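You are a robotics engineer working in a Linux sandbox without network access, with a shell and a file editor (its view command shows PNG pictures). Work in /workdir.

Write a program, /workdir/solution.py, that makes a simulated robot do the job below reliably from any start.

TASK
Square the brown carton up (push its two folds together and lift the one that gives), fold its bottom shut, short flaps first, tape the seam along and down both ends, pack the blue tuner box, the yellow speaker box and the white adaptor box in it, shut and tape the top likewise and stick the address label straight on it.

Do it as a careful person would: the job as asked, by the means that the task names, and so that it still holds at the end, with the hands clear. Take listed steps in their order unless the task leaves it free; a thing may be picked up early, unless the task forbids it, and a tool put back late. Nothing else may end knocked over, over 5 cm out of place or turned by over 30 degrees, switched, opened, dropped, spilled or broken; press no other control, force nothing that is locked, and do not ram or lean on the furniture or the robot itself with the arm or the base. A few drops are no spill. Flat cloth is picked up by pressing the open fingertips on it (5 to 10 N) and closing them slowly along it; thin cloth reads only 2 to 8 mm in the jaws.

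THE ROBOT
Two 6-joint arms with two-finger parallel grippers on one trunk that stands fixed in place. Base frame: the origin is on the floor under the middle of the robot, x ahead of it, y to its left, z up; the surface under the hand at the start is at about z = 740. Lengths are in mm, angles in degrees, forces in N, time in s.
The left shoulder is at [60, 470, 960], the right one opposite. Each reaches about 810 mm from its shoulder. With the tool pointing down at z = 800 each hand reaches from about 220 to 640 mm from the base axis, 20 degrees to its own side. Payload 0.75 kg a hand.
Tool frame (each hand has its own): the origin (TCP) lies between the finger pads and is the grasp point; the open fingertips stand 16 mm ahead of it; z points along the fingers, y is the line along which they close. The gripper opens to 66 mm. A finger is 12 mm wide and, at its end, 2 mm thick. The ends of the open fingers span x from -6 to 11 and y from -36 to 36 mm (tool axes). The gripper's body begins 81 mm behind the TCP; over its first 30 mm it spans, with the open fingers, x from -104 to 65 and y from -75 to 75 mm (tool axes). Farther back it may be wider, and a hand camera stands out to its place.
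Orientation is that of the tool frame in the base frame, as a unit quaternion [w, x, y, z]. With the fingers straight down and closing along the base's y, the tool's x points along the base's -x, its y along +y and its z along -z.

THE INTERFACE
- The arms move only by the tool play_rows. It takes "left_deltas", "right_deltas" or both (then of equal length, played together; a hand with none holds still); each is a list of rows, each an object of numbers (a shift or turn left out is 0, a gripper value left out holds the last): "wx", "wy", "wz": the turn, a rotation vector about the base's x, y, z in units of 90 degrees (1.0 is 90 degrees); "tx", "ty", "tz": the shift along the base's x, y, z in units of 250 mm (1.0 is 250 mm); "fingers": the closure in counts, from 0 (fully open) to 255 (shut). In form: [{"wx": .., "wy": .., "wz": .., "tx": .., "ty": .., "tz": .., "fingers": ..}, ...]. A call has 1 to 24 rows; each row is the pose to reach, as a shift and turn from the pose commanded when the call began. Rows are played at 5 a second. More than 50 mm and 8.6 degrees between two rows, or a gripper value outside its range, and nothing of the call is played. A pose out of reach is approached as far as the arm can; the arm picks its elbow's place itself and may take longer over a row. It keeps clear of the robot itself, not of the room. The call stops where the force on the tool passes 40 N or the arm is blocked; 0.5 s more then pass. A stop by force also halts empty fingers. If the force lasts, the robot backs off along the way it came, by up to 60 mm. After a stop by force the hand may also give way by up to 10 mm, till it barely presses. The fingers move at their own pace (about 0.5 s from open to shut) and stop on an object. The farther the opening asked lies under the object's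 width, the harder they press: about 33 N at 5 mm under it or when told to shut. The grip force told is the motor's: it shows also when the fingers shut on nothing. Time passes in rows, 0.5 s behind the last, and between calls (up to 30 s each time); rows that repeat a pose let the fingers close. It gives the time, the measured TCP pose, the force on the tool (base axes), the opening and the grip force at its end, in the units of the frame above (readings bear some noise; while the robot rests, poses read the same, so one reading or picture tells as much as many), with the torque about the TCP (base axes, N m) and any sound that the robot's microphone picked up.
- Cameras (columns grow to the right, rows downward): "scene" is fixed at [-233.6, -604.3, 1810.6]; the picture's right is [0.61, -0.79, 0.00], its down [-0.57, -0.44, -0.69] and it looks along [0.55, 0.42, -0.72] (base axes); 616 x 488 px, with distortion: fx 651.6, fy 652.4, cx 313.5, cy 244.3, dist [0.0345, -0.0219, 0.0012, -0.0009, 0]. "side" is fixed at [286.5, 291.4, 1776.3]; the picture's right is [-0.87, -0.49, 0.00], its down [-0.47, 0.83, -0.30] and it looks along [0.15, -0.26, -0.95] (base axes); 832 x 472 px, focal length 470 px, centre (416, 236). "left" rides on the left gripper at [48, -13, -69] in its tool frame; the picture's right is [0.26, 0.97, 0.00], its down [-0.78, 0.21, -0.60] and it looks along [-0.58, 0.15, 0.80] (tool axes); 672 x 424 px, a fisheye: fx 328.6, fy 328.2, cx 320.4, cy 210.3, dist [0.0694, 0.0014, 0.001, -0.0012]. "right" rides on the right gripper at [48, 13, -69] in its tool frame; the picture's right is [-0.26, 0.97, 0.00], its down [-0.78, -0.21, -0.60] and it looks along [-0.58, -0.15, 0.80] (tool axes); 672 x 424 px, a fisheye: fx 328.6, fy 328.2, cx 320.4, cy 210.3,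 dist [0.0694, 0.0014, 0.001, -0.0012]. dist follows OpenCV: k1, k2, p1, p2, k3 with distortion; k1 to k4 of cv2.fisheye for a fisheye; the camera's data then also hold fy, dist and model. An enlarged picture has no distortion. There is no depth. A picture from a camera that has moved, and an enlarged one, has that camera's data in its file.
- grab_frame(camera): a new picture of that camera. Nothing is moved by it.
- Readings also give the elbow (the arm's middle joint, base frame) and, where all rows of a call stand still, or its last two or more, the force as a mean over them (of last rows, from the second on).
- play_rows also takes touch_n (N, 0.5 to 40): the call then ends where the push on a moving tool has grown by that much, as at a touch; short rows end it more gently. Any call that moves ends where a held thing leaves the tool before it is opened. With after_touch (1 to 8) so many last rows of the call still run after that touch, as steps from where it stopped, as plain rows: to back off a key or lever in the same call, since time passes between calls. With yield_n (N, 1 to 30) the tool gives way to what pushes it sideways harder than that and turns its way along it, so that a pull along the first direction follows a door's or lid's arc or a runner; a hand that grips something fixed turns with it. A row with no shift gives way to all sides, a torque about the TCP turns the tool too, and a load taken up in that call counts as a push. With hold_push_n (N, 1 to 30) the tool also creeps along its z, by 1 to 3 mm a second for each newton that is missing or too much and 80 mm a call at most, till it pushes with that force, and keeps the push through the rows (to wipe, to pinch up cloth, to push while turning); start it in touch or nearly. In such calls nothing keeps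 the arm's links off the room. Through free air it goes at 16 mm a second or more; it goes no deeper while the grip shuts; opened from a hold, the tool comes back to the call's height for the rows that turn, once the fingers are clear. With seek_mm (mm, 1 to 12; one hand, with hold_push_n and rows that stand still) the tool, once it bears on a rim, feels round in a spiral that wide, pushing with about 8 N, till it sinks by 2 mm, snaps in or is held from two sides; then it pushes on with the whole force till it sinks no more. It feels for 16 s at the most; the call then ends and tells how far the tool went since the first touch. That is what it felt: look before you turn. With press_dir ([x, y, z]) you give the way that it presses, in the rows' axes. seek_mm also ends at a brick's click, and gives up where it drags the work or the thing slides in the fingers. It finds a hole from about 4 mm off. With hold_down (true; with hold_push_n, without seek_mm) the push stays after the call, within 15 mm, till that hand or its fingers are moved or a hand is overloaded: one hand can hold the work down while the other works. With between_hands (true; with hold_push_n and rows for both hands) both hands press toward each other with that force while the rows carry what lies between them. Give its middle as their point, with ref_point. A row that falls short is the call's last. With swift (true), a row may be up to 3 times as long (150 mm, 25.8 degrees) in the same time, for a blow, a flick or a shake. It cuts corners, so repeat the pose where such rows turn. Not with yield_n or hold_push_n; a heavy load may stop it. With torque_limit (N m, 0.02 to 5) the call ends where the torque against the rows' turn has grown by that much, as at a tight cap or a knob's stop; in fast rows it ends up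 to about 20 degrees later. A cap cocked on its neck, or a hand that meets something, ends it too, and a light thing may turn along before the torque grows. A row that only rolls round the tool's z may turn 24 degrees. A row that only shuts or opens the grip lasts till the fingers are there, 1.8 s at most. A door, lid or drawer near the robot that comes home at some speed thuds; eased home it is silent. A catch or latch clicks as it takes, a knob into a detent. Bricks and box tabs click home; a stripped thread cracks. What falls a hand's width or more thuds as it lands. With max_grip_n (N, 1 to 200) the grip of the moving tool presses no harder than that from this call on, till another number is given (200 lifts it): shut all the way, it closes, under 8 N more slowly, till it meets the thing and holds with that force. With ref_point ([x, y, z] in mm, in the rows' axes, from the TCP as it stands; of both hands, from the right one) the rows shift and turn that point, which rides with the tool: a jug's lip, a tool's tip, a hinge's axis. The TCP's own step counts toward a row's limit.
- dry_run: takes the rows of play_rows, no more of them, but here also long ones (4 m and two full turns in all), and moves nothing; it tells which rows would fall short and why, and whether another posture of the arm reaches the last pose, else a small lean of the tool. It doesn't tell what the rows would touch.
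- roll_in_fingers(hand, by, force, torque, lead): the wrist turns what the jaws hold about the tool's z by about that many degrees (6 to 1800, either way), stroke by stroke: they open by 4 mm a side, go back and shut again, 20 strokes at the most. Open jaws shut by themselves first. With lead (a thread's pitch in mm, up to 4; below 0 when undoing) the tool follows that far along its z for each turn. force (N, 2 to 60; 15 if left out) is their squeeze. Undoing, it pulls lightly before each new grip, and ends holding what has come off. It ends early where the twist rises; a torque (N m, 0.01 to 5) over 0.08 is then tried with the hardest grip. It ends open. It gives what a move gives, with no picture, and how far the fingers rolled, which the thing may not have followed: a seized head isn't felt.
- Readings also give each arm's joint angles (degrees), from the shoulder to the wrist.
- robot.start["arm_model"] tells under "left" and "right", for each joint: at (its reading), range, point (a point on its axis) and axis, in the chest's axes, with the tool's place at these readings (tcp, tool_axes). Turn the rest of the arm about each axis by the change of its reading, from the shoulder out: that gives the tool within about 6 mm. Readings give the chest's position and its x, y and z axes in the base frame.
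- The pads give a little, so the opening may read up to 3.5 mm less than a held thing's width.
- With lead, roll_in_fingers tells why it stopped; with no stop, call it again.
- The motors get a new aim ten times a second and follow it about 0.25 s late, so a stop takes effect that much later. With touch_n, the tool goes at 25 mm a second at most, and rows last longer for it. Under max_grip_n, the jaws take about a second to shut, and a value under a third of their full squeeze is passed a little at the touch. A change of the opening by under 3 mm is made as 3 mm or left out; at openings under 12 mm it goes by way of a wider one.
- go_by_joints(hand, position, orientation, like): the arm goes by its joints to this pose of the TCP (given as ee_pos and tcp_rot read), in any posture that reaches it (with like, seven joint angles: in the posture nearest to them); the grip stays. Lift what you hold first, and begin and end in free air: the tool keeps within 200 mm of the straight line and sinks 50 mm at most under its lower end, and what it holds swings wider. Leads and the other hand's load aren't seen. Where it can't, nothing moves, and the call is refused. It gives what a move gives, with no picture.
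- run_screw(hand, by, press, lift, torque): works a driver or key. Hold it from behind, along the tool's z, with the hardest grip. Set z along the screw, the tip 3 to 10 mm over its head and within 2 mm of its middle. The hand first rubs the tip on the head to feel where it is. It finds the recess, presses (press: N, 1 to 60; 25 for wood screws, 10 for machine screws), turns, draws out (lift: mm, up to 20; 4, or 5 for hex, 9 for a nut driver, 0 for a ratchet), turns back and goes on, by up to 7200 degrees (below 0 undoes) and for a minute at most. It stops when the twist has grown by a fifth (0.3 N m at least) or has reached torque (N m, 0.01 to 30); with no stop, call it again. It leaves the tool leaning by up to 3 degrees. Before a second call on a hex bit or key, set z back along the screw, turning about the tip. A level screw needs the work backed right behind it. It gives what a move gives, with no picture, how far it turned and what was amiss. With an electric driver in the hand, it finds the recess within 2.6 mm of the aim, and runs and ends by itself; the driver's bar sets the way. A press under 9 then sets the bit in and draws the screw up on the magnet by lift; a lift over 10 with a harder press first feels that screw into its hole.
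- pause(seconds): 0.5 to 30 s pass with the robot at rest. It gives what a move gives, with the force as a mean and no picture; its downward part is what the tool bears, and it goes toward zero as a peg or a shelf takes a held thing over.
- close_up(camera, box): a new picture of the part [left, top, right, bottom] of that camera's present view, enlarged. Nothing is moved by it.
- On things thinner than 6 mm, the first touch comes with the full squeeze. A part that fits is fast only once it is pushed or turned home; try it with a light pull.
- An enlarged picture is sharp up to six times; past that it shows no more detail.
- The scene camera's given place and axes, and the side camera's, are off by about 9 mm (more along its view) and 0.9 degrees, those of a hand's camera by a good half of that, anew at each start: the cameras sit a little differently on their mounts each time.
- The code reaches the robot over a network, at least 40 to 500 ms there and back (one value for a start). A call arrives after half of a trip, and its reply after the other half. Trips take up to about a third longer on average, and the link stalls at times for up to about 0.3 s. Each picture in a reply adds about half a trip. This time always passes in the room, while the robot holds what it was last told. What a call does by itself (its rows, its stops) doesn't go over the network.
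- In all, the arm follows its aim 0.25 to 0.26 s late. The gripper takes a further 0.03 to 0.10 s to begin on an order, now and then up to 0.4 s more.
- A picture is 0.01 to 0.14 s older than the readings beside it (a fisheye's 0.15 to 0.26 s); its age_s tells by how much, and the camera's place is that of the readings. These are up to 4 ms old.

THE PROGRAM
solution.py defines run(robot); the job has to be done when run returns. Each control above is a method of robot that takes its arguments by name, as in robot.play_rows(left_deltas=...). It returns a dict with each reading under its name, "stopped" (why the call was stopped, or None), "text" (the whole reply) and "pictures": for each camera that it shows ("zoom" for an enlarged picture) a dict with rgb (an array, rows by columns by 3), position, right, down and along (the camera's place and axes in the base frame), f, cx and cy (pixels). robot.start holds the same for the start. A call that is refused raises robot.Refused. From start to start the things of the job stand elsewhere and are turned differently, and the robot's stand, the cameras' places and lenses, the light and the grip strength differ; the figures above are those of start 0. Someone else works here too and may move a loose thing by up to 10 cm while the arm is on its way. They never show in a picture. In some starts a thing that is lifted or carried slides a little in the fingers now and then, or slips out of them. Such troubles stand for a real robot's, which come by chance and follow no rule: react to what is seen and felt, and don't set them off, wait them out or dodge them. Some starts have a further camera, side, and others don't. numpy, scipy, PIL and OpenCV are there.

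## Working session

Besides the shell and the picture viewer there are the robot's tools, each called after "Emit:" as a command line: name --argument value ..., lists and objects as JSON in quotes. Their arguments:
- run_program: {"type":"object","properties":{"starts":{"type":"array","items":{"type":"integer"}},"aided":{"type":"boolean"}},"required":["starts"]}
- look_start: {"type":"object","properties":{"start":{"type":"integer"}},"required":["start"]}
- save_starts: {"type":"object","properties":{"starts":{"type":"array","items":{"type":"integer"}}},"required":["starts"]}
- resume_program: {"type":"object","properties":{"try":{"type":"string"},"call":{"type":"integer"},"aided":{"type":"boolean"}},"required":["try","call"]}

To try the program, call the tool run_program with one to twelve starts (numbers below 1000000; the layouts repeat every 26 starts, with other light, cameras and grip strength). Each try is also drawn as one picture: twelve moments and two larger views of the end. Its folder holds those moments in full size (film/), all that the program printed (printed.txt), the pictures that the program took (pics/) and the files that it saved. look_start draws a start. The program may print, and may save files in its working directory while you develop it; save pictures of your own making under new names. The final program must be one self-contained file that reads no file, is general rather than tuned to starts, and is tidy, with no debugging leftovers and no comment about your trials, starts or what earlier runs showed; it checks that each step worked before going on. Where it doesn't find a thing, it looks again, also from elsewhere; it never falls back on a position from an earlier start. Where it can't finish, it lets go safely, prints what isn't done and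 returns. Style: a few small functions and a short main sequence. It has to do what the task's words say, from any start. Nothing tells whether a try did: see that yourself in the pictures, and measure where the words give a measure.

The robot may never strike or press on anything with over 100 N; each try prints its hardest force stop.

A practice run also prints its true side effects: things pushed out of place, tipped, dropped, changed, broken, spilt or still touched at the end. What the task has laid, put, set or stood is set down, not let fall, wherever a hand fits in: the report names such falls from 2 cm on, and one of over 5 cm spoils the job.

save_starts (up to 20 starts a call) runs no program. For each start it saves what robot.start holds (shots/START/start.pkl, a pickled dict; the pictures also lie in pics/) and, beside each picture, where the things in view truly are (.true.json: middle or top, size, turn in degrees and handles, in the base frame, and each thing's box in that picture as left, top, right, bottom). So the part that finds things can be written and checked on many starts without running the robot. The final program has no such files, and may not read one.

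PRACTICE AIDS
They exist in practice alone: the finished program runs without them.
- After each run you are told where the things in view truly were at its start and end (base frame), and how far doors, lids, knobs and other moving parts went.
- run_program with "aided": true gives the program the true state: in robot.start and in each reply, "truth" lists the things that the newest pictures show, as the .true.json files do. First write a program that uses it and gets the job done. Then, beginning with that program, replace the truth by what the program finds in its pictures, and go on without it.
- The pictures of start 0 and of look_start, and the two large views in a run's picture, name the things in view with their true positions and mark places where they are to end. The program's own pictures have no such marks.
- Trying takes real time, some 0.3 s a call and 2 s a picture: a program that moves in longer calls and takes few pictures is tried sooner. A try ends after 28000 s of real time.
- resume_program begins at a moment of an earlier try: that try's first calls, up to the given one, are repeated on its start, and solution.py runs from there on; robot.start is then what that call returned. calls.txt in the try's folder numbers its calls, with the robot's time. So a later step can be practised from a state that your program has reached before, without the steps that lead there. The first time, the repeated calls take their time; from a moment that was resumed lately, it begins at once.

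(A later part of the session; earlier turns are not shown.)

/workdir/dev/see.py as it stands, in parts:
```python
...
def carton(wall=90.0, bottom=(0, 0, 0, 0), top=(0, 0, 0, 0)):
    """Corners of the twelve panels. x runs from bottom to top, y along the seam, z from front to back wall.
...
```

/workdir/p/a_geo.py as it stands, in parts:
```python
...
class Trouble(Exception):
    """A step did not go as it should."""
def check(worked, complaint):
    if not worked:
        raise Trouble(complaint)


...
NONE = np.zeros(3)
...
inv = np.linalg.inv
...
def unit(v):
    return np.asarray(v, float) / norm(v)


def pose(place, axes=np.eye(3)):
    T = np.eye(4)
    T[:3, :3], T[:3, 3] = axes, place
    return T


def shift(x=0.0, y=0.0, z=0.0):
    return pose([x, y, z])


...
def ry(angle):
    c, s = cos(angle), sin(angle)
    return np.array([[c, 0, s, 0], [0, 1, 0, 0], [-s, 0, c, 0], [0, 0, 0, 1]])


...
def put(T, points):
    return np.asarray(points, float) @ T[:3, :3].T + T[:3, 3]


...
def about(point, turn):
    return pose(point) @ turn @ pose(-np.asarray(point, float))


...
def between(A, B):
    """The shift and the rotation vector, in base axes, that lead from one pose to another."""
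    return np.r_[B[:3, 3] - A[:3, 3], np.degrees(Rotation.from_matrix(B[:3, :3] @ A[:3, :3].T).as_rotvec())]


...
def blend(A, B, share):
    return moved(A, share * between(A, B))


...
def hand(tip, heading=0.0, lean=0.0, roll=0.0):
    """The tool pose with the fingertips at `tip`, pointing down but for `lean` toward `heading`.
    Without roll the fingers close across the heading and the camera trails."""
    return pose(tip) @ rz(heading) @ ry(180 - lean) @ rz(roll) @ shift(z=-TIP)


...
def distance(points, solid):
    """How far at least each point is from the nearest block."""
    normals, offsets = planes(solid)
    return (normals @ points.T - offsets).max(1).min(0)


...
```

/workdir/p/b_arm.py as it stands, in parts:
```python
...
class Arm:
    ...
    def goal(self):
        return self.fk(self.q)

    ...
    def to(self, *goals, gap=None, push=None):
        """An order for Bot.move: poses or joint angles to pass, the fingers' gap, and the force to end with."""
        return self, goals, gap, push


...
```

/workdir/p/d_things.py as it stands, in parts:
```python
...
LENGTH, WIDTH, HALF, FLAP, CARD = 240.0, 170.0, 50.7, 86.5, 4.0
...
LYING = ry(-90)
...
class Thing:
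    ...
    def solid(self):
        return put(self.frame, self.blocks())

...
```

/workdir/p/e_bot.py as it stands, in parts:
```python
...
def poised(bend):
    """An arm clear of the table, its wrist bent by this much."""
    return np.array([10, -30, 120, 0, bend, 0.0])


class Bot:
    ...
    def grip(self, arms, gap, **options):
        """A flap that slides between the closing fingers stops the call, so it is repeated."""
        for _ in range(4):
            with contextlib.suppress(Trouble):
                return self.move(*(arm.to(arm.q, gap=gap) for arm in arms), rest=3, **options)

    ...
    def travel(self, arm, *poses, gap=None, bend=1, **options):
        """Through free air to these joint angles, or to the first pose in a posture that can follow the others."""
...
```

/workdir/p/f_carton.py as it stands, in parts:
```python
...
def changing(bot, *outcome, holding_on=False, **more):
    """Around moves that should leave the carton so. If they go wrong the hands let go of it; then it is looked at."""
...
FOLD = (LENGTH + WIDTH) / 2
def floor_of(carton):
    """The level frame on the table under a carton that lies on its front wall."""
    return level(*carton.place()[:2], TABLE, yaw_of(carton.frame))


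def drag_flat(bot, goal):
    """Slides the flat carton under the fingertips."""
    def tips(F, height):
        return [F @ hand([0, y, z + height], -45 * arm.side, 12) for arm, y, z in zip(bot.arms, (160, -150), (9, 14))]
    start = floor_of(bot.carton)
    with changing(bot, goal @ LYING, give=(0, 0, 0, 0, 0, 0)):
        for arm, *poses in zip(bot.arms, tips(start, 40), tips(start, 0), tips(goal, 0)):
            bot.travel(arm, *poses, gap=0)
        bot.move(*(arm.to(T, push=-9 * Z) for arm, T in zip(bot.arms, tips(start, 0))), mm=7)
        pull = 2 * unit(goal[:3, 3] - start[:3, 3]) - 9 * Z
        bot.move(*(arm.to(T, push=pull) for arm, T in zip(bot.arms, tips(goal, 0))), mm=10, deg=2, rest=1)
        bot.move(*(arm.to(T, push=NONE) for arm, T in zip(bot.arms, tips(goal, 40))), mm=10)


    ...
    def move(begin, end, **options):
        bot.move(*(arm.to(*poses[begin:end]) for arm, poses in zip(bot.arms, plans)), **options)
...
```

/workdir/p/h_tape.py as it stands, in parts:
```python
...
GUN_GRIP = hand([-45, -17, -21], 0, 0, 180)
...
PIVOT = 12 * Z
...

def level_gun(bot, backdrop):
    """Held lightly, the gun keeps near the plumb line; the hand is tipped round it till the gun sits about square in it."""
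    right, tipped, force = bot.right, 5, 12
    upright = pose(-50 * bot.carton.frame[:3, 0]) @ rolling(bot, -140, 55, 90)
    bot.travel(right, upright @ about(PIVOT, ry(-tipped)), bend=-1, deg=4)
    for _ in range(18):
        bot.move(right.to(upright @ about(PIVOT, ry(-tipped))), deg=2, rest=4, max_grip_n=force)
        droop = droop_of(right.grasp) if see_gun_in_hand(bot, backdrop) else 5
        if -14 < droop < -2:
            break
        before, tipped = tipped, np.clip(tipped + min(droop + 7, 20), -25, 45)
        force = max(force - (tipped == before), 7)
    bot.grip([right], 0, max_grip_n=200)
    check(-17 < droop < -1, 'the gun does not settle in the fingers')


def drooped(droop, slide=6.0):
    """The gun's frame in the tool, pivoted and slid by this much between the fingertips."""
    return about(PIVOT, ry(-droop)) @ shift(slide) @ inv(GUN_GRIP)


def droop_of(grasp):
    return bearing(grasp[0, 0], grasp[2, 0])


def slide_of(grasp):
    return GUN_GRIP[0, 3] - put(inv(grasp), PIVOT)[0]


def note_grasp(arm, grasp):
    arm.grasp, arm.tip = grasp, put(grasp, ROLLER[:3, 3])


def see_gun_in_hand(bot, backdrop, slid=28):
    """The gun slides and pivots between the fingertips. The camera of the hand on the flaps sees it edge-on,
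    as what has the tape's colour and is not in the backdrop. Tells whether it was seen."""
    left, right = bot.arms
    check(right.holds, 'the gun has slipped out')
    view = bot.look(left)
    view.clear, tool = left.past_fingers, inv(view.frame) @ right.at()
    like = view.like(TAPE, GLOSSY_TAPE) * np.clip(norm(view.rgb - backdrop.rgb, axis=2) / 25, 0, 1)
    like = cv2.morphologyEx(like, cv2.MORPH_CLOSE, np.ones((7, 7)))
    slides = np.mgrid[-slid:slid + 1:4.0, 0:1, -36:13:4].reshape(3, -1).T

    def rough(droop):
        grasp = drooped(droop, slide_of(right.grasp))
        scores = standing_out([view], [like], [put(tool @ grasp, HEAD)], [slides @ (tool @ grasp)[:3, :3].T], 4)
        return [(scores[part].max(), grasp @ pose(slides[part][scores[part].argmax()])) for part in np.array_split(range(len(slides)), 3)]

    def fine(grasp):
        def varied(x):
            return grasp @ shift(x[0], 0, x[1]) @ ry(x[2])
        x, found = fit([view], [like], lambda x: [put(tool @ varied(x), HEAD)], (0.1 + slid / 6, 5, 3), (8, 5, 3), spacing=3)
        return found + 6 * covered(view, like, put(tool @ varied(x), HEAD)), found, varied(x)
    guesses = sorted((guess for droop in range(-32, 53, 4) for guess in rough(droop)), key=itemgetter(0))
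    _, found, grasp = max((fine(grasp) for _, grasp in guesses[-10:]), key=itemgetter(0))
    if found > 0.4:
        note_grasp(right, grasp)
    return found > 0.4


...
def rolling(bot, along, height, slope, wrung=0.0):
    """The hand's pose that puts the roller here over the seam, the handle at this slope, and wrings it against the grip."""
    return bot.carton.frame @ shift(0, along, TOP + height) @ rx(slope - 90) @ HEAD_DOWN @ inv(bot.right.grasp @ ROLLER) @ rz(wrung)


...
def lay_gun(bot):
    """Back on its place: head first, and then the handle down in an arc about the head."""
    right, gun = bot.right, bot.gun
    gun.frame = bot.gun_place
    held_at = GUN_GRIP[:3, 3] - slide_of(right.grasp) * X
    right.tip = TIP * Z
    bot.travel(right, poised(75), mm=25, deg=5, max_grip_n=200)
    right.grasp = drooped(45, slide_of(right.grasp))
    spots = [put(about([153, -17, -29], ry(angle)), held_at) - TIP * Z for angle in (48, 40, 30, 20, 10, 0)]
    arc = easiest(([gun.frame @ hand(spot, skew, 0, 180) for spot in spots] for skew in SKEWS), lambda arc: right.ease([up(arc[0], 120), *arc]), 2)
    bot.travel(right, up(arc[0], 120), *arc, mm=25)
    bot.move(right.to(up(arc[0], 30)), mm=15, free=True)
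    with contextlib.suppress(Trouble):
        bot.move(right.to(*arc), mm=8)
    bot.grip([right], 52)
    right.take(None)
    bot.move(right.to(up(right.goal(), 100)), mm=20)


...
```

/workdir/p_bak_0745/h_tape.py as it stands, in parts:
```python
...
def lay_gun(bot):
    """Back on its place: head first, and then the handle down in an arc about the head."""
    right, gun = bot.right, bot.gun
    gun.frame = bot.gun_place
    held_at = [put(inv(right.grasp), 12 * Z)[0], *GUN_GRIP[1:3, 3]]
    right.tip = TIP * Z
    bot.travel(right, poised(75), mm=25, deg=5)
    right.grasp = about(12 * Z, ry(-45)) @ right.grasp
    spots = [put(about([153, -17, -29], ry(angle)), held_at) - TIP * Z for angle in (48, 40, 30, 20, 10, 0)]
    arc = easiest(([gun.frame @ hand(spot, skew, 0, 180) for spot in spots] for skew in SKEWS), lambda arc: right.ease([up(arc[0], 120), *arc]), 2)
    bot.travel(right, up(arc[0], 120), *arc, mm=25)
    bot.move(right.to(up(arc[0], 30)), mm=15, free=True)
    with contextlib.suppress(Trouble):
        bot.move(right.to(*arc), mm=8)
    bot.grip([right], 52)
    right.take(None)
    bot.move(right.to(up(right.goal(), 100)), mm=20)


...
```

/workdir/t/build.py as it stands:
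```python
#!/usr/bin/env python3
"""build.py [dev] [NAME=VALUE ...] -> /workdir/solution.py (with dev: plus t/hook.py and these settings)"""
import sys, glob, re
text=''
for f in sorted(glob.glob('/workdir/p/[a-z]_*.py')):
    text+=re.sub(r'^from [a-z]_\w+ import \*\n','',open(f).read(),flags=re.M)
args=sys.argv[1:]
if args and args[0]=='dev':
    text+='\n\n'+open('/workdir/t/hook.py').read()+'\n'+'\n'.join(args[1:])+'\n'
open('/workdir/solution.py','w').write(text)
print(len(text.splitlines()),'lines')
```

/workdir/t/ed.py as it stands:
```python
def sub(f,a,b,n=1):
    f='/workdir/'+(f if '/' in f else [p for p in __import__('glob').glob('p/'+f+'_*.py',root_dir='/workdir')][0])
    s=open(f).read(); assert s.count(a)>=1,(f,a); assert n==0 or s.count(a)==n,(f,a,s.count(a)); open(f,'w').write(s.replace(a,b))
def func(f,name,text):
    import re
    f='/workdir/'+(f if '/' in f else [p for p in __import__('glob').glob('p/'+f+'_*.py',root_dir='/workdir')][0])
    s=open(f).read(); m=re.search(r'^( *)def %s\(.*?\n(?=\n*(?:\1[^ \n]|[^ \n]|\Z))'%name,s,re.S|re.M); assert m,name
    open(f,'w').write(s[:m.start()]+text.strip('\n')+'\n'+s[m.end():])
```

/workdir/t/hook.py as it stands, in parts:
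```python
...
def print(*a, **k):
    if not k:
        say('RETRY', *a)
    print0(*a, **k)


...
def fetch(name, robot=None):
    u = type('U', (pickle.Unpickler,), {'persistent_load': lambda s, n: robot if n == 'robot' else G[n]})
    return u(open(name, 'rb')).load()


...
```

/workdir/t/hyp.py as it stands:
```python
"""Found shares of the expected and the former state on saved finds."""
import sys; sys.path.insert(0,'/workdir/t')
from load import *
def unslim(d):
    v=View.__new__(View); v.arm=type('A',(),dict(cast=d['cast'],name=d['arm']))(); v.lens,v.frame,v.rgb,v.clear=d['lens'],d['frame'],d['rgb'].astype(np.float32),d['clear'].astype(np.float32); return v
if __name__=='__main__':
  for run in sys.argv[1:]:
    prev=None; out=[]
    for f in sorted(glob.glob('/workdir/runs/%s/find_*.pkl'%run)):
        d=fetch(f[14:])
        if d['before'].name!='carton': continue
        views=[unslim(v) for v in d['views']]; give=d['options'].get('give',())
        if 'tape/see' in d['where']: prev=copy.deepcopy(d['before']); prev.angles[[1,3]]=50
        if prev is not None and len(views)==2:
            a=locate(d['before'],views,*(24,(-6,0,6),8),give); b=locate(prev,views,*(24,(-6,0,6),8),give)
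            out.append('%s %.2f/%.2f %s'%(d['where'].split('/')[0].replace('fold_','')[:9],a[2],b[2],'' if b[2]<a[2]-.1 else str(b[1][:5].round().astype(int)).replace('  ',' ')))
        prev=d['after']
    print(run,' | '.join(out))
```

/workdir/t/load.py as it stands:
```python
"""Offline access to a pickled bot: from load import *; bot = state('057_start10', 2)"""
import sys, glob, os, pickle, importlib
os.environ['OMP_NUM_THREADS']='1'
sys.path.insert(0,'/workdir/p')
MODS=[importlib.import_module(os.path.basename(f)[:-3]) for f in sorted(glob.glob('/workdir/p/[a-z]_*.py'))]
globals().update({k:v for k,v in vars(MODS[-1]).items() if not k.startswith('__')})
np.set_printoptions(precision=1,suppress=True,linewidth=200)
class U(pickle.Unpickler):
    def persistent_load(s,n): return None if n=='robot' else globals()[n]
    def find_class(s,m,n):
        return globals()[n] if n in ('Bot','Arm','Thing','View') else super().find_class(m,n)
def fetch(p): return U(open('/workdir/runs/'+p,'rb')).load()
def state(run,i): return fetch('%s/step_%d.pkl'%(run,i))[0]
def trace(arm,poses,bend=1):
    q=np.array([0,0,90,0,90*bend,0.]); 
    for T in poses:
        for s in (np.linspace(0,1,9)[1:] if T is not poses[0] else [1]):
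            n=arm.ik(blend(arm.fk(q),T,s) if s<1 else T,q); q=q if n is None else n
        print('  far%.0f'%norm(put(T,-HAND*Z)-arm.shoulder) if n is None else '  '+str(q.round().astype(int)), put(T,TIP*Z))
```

```bash
cd /workdir; python3 - <<'E'
import sys; sys.path.insert(0,'/workdir/t')
from ed import *
sub('h',"if found > 0.4:","if found > 0.35:")
sub('h',"return found > 0.4","return found > 0.35")
func('h','level_gun','''
def level_gun(bot, backdrop):
    """Held lightly, the gun keeps near the plumb line; the hand is tipped round it till the gun sits about square in it."""
    right, tipped, force, seen = bot.right, 5, 12, [True]
    upright = pose(-50 * bot.carton.frame[:3, 0]) @ rolling(bot, -140, 55, 90)
    bot.travel(right, upright @ about(PIVOT, ry(-tipped)), bend=-1, deg=4, rest=4)
    try:
        for _ in range(18):
            seen.append(see_gun_in_hand(bot, backdrop))
            check(any(seen[-2:]), 'the gun is not to be seen in the hand')
            check(out_of(right.grasp) < 22, 'the gun has slid out to the fingertips')
            droop = droop_of(right.grasp) if seen[-1] else 5
            if -14 < droop < -2:
                return
            before, tipped = tipped, np.clip(tipped + min(droop + 7, 20), -25, 45)
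            force = max(force - (tipped == before), 7)
            bot.move(right.to(upright @ about(PIVOT, ry(-tipped))), deg=2, rest=4, max_grip_n=force)
    finally:
        bot.grip([right], 0, max_grip_n=200)
    raise Trouble('the gun does not settle in the fingers')
''')
sub('h','''def note_grasp(''','''def out_of(grasp):
    return put(inv(grasp), PIVOT)[2] - put(GUN_GRIP, PIVOT)[2]


def note_grasp(''')
sub('h',"held_at = GUN_GRIP[:3, 3] - slide_of(right.grasp) * X\n","held_at = GUN_GRIP[:3, 3] - slide_of(right.grasp) * X + max(out_of(right.grasp) - 12, 0) * Z\n")
sub('h',"bot.travel(right, poised(75), mm=25, deg=5, max_grip_n=200)","bot.travel(right, poised(75), mm=25, deg=5)")
from hyp import *
d=fetch('078_start35/find_256.pkl'); print(d.keys()); print(d['truth'] if 'truth' in d else '')
E
cat t/pv.py; python3 t/pv.py 078_start35/256
```

```text
dict_keys(['before', 'after', 'views', 'options', 'truth', 'where'])
{'brown carton': {'name': 'brown carton', 'centre': [347.0, -76.0, 876.0], 'size': [240.0, 101.0, 4.0], 'yaw': -35.0, 'tilt': 90, 'foot_top_z': [826.0, 927.0]}, 'blue tuner box': {'name': 'blue tuner box', 'centre': [646.0, 380.0, 768.0], 'size': [120.0, 50.0, 40.0], 'yaw': -87.0, 'tilt': 0, 'foot_top_z': [748.0, 788.0]}, 'brown carton inside': {'name': 'brown carton inside', 'top': [397.0, -5.0, 921.0], 'size': [228.0, 158.0], 'yaw': -35.0}, 'yellow speaker box': {'name': 'yellow speaker box', 'centre': [551.0, 381.0, 766.0], 'size': [110.0, 42.0, 36.0], 'yaw': -90.0, 'tilt': 0, 'foot_top_z': [748.0, 784.0]}, 'white adaptor box': {'name': 'white adaptor box', 'centre': [452.0, 383.0, 772.0], 'size': [140.0, 54.0, 48.0], 'yaw': -94.0, 'tilt': 0, 'foot_top_z': [748.0, 796.0]}, 'address label': {'name': 'address label', 'centre': [597.0, -250.0, 823.0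], 'size': [76.0, 114.0, 0.0], 'yaw': -97.0, 'tilt': 0, 'foot_top_z': [822.0, 824.0]}, 'brown carton left bottom flap': {'name': 'brown carton left bottom flap', 'centre': [335.0, 37.0, 920.0], 'handles': [[379.0, 38.0, 918.0]], 'moves': 'turns', 'axis': [0.61, 0.79, 0.0], 'pivot': [300.0, 64.0, 923.0], 'now': 93.9, 'shut_open': [90.0, 0.0]}, 'brown carton left wall': {'name': 'brown carton left wall', 'centre': [300.0, 64.0, 876.0], 'moves': 'turns', 'axis': [0.0, 0.0, 1.0], 'pivot': [353.0, 130.0, 876.0], 'now': 87.7, 'shut_open': [90.0, 0.0]}, 'brown carton front bottom flap': {'name': 'brown carton front bottom flap', 'centre': [372.0, -41.0, 932.0], 'handles': [[360.0, 10.0, 936.0]], 'moves': 'turns', 'axis': [-0.82, 0.57, 0.0], 'pivot': [347.0, -76.0, 927.0], 'now': 83.5, 'shut_open': [90.0, 0.0]}, 'brown carton back bottom flap': {'name': 'brown carton back bottom flap', 'centre': [428.0, 27.0, 931.0], 'handles': [[440.0, -23.0, 934.0]], 'moves': 'turns', 'axis': [0.82, -0.57, 0.0], 'pivot': [452.0, 63.0, 927.0], 'now': 84.6, 'shut_open': [90.0, 0.0]}, 'brown carton back wall': {'name': 'brown carton back wall', 'centre': [452.0, 63.0, 876.0], 'moves': 'turns', 'axis': [0.0, 0.0, 1.0], 'pivot': [550.0, -8.0, 876.0], 'now': 92.3, 'shut_open': [90.0, 0.0]}, 'brown carton right bottom flap': {'name': 'brown carton right bottom flap', 'centre': [465.0, -51.0, 921.0], 'handles': [[421.0, -51.0, 919.0]], 'moves': 'turns', 'axis': [-0.61, -0.79, 0.0], 'pivot': [500.0, -77.0, 923.0], 'now': 93.4, 'shut_open': [90.0, 0.0]}, 'brown carton left top flap': {'name': 'brown carton left top flap', 'centre': [300.0, 64.0, 787.0], 'handles': [[299.0, 64.0, 752.0]], 'moves': 'turns', 'axis': [-0.61, -0.79, 0.0], 'pivot': [300.0, 64.0, 830.0], 'now': -0.9, 'shut_open': [90.0, 0.0]},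 'brown carton front top flap': {'name': 'brown carton front top flap', 'centre': [348.0, -75.0, 783.0], 'handles': [[348.0, -75.0, 748.0]], 'moves': 'turns', 'axis': [0.82, -0.57, 0.0], 'pivot': [347.0, -76.0, 826.0], 'now': 0.8, 'shut_open': [90.0, 0.0]}, 'brown carton back top flap': {'name': 'brown carton back top flap', 'centre': [452.0, 62.0, 783.0], 'handles': [[452.0, 62.0, 748.0]], 'moves': 'turns', 'axis': [-0.82, 0.57, 0.0], 'pivot': [452.0, 63.0, 826.0], 'now': 0.4, 'shut_open': [90.0, 0.0]}, 'brown carton right wall': {'name': 'brown carton right wall', 'centre': [500.0, -77.0, 876.0], 'moves': 'turns', 'axis': [0.0, 0.0, 1.0], 'pivot': [447.0, -143.0, 876.0], 'now': 87.7, 'shut_open': [90.0, 0.0]}}
"""pv.py RUN/CALL[l|r] ...: the views saved with those finds, with the fitted outline -> /tmp/m.png"""
import sys; sys.path.insert(0,'/workdir/t')
from hyp import *
ims=[]
for a in sys.argv[1:]:
    run,n=a.split('/'); d=fetch('%s/find_%03d.pkl'%(run,int(n.rstrip('lr'))))
    for s in d['views']:
        if n[-1] in 'lr' and s['arm'][0]!=n[-1]: continue
        v=unslim(s); im=s['rgb'].copy()
        for p in outline(v,v.local(d['after'].solid()),5)[1]: cv2.circle(im,p.astype(int).tolist(),1,(255,0,255),-1)
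        ims.append(im)
while len(ims)%2: ims.append(ims[0]*0)
im=np.vstack([np.hstack(ims[i:i+2]) for i in range(0,len(ims),2)])
cv2.imwrite('/tmp/m.png',cv2.resize(im,None,fx=.85,fy=.85,interpolation=cv2.INTER_AREA)[...,::-1])
```

View /workdir/runs/078_start35/film/11_965s.png

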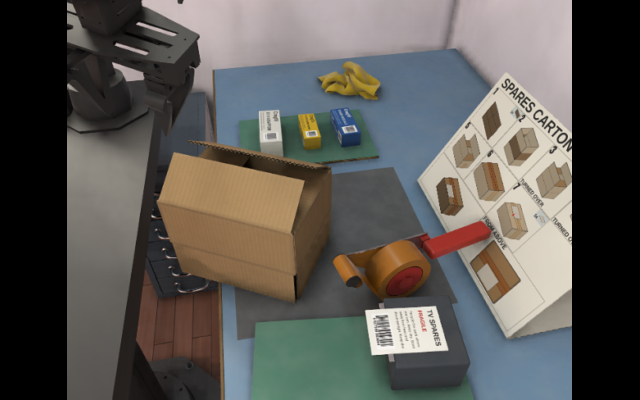

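```bash
cd /workdir; python3 - <<'E'
import sys; sys.path.insert(0,'/workdir/t')
from ed import *
func('f','drag_flat','''
def detour(bot, start, goal):
    """A stop on the flat carton's way that keeps its rim off the feeder and the order board."""
    rim = [(x * (HALF + FLAP), y * FOLD, 8) for s in np.linspace(-1, 1, 21) for x, y in ((s, 1), (s, -1), (1, s))]
    obstacles = np.concatenate([bot.things['feeder'].solid(), bot.boards[:1]])

    def room(stop):
        way = [blend(*leg, share) for leg in ((start, stop), (stop, goal)) for share in np.linspace(0, 1, 8)]
        return sum(min(distance(put(F, rim), obstacles).min(), 10) for F in way)
    stops = [(shift(-x, y) @ blend(start, goal, 0.5), np.hypot(x, y)) for x in range(0, 61, 15) for y in range(-30, 31, 15)]
    return max(stops, key=lambda each: room(each[0]) - each[1] / 10)[0]


def drag_flat(bot, goal):
    """Slides the flat carton under the fingertips."""
    def tips(arm, height, *frames):
        y, z = (160, 9) if arm is bot.left else (-150, 14)
        return [F @ hand([0, y, z + height], -45 * arm.side, 12) for F in frames]
    start = floor_of(bot.carton)
    stop = detour(bot, start, goal)
    with changing(bot, goal @ LYING, give=(0, 0, 0, 0, 0, 0)):
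        for arm in bot.arms:
            bot.travel(arm, *tips(arm, 40, start), *tips(arm, 0, start, stop, goal), gap=0)
        bot.move(*(arm.to(*tips(arm, 0, start), push=-9 * Z) for arm in bot.arms), mm=7)
        pull = 2 * unit(goal[:3, 3] - start[:3, 3]) - 9 * Z
        bot.move(*(arm.to(*tips(arm, 0, stop, goal), push=pull) for arm in bot.arms), mm=10, deg=2, rest=1)
        bot.move(*(arm.to(*tips(arm, 40, goal), push=NONE) for arm in bot.arms), mm=10)
''')
E
cat > /tmp/dt.py <<'E'
import sys; sys.path.insert(0,'/workdir/t')
from load import *
seen={}
for f in sorted(glob.glob('/workdir/runs/0[67]*/step_1.pkl'))[::-1]:
    run=f.split('/')[3]; L=int(run.split('start')[1])%26
    if L in seen: continue
    try: bot=state(run,1); bot.boards
    except Exception as e: continue
    seen[L]=run
    room=distance(put(bot.lane,[[-32,0,8]]),bot.boards[:1])[0]; goal=bot.lane@shift(y=min(0,room-FOLD-29)); start=floor_of(bot.carton)
    stop=detour(bot,start,goal)
    rim=[(x*(HALF+FLAP),y*FOLD,8) for s in np.linspace(-1,1,21) for x,y in ((s,1),(s,-1),(1,s))]
    def cl(stop,ob): return np.array([distance(put(blend(*leg,s),rim),ob).min() for leg in ((start,stop),(stop,goal)) for s in np.linspace(0,1,4)]).clip(-99,40).round().astype(int)
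    mid=blend(start,goal,.5)
    print(L,run,between(start,goal)[[0,1,5]],'det',between(mid,stop)[:2],'feeder',cl(mid,bot.things['feeder'].solid()),cl(stop,bot.things['feeder'].solid()),'board',cl(mid,bot.boards[:1]),cl(stop,bot.boards[:1]))
E
python3 /tmp/dt.py | sort -n
```

```text
1 073_start27 [11.7 -2.4  0.4] det [0. 0.] feeder [40 40 40 40 40 39 39 39] [40 40 40 40 40 39 39 39] board [26 26 27 27 27 28 28 29] [26 26 27 27 27 28 28 29]
2 073_start54 [ 57.6  55.6 -15.9] det [0. 0.] feeder [15 16 17 19 19 23 28 32] [15 16 17 19 19 23 28 32] board [40 40 40 40 40 40 35 20] [40 40 40 40 40 40 35 20]
3 073_start29 [  0.4  34.  -11.4] det [-15.   0.] feeder [ 5 11 16 19 19 24 28 33] [ 5 11 15 21 21 25 29 33] board [40 40 40 40 40 40 32 22] [40 40 40 40 40 40 32 22]
4 073_start30 [26.3 50.   0.5] det [ 0. 30.] feeder [ 0  8 17 25 25 34 40 40] [ 0 18 37 40 40 40 40 40] board [40 40 40 40 40 40 40 35] [40 40 40 32 32 33 34 35]
6 073_start32 [18.7 19.1 -4.9] det [ 0. 15.] feeder [ 7 10 12 15 15 18 21 22] [ 7 14 22 29 29 28 26 22] board [35 34 32 31 31 29 28 27] [35 29 22 16 16 19 23 27]
7 073_start33 [ 90.2 -19.4  -2.7] det [0. 0.] feeder [40 40 40 40 40 40 40 40] [40 40 40 40 40 40 40 40] board [17 19 21 24 24 26 28 30] [17 19 21 24 24 26 28 30]
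8 078_start34 [67.6 29.4  6.9] det [-60.  15.] feeder [ 7  0  5 11 11 18 23 29] [ 7 13 19 25 25 26 27 29] board [32 30 24 23 23 21 17 16] [32 25 20 12 12 13 14 16]
9 078_start35 [ 7.2 39.6  9.9] det [-45.  30.] feeder [ 9  3  0  0  0  0  4 14] [ 9 19 30 40 40 20 12 14] board [40 40 37 33 33 30 27 23] [40 31 20 10 10 13 18 23]
11 073_start37 [-2.  13.9 -3.4] det [0. 0.] feeder [40 40 40 40 40 40 40 40] [40 40 40 40 40 40 40 40] board [40 40 40 40 40 40 40 38] [40 40 40 40 40 40 40 38]
12 078_start38 [48.3 19.5  6.2] det [0. 0.] feeder [10 16 21 24 24 28 31 33] [10 16 21 24 24 28 31 33] board [27 26 24 24 24 23 22 22] [27 26 24 24 24 23 22 22]
13 078_start39 [-22.8  51.7  -1.4] det [0. 0.] feeder [14 22 30 38 38 40 40 40] [14 22 30 38 38 40 40 40] board [40 40 40 40 40 40 40 40] [40 40 40 40 40 40 40 40]
14 078_start40 [32.8 -2.1 14.7] det [  0. -15.] feeder [27 31 34 39 39 40 40 40] [27 26 24 24 24 33 40 40] board [ 7 11 15 20 20 25 31 37] [ 7 16 25 35 35 35 36 37]
15 073_start41 [-14.6   9.5 -17. ] det [  0. -30.] feeder [27 31 36 39 39 40 40 40] [27 24 18 12 12 23 34 40] board [ 5  7 10 13 13 16 20 25] [ 5 17 30 40 40 36 30 25]
16 078_start42 [ -6.3  40.4 -13.8] det [0. 0.] feeder [22 30 34 38 38 40 40 40] [22 30 34 38 38 40 40 40] board [40 40 40 40 40 40 40 32] [40 40 40 40 40 40 40 32]
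18 078_start44 [ 10.7   2.9 -28.1] det [-45. -30.] feeder [19 22 25 29 29 32 34 32] [19 21 16 12 12 17 25 32] board [ 0  0  0  1  1  8 16 25] [ 0  5 19 36 36 31 27 25]
20 078_start46 [17.  -3.6 -8.3] det [0. 0.] feeder [40 40 40 40 40 40 40 40] [40 40 40 40 40 40 40 40] board [19 22 25 29 29 32 35 37] [19 22 25 29 29 32 35 37]
21 078_start47 [-15.1   4.   -4. ] det [0. 0.] feeder [33 33 33 35 35 35 35 36] [33 33 33 35 35 35 35 36] board [36 34 32 29 29 28 26 24] [36 34 32 29 29 28 26 24]
22 078_start48 [39.  55.8 10. ] det [-60.  15.] feeder [ 5  0  0  0  0  3 17 30] [ 5 15 25 35 35 10 20 30] board [40 40 40 40 40 40 38 25] [40 40 40 40 40 39 35 25]
```

```bash
cd /workdir; sed -i 's|room(each\[0\]) - each\[1\] / 10|room(each[0]) - each[1] / 4|' p/f_carton.py; python3 /tmp/dt.py | sort -n | grep -v "det \[0. 0.\]"; python3 t/fake.py -q 2>&1 | tail -30; python3 t/build.py dev TRIES=4
```

```text
4 073_start30 [26.3 50.   0.5] det [ 0. 15.] feeder [ 0  8 17 25 25 34 40 40] [ 0 13 27 40 40 40 40 40] board [40 40 40 40 40 40 40 35] [40 40 40 40 40 40 39 35]
8 078_start34 [67.6 29.4  6.9] det [-60.   0.] feeder [ 7  0  5 11 11 18 23 29] [ 7 12 18 23 23 16 23 29] board [32 30 24 23 23 21 17 16] [32 29 27 24 24 22 19 16]
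9 078_start35 [ 7.2 39.6  9.9] det [-45.  30.] feeder [ 9  3  0  0  0  0  4 14] [ 9 19 30 40 40 20 12 14] board [40 40 37 33 33 30 27 23] [40 31 20 10 10 13 18 23]
15 073_start41 [-14.6   9.5 -17. ] det [  0. -15.] feeder [27 31 36 39 39 40 40 40] [27 27 26 25 25 32 39 40] board [ 5  7 10 13 13 16 20 25] [ 5 12 20 28 28 26 25 25]
18 078_start44 [ 10.7   2.9 -28.1] det [-30. -30.] feeder [19 22 25 29 29 32 34 32] [19 19 17  9  9 16 25 32] board [ 0  0  0  1  1  8 16 25] [ 0  4 18 34 34 30 27 25]
22 078_start48 [39.  55.8 10. ] det [-45.  15.] feeder [ 5  0  0  0  0  3 17 30] [ 5 10 17 22 22 11 20 30] board [40 40 40 40 40 40 38 25] [40 40 40 40 40 38 35 25]
 0 lane -98.0 calls 430 t 1299 cpu 9
 1 lane 40.0 calls 417 t 1252 cpu 9
 2 lane 45.0 calls 424 t 1270 cpu 11
 3 lane -42.0 calls 427 t 1276 cpu 10
 4 lane -45.0 calls 427 t 1283 cpu 10
 5 lane -94.0 calls 426 t 1279 cpu 10
 6 lane 45.0 calls 425 t 1279 cpu 10
 7 lane -33.0 calls 426 t 1273 cpu 10
 8 lane 61.0 calls 425 t 1278 cpu 11
 9 lane 58.0 calls 425 t 1278 cpu 11
10 lane 117.0 calls 430 t 1294 cpu 10
11 lane 51.0 calls 427 t 1284 cpu 10
12 lane 2.0 calls 414 t 1239 cpu 9
13 lane -25.0 calls 426 t 1272 cpu 10
14 lane 1.0 calls 414 t 1246 cpu 9
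15 lane -108.0 calls 429 t 1292 cpu 9
16 lane -83.0 calls 428 t 1287 cpu 10
17 lane -118.0 calls 427 t 1285 cpu 10
18 lane 47.0 calls 425 t 1280 cpu 9
19 lane 105.0 calls 429 t 1293 cpu 9
20 lane 52.0 calls 426 t 1283 cpu 9
21 lane -52.0 calls 428 t 1277 cpu 9
22 lane -38.0 calls 426 t 1271 cpu 10
23 lane 4.0 calls 414 t 1246 cpu 10
24 lane -10.0 calls 412 t 1249 cpu 10
25 lane -10.0 calls 412 t 1249 cpu 10
1987 lines
```

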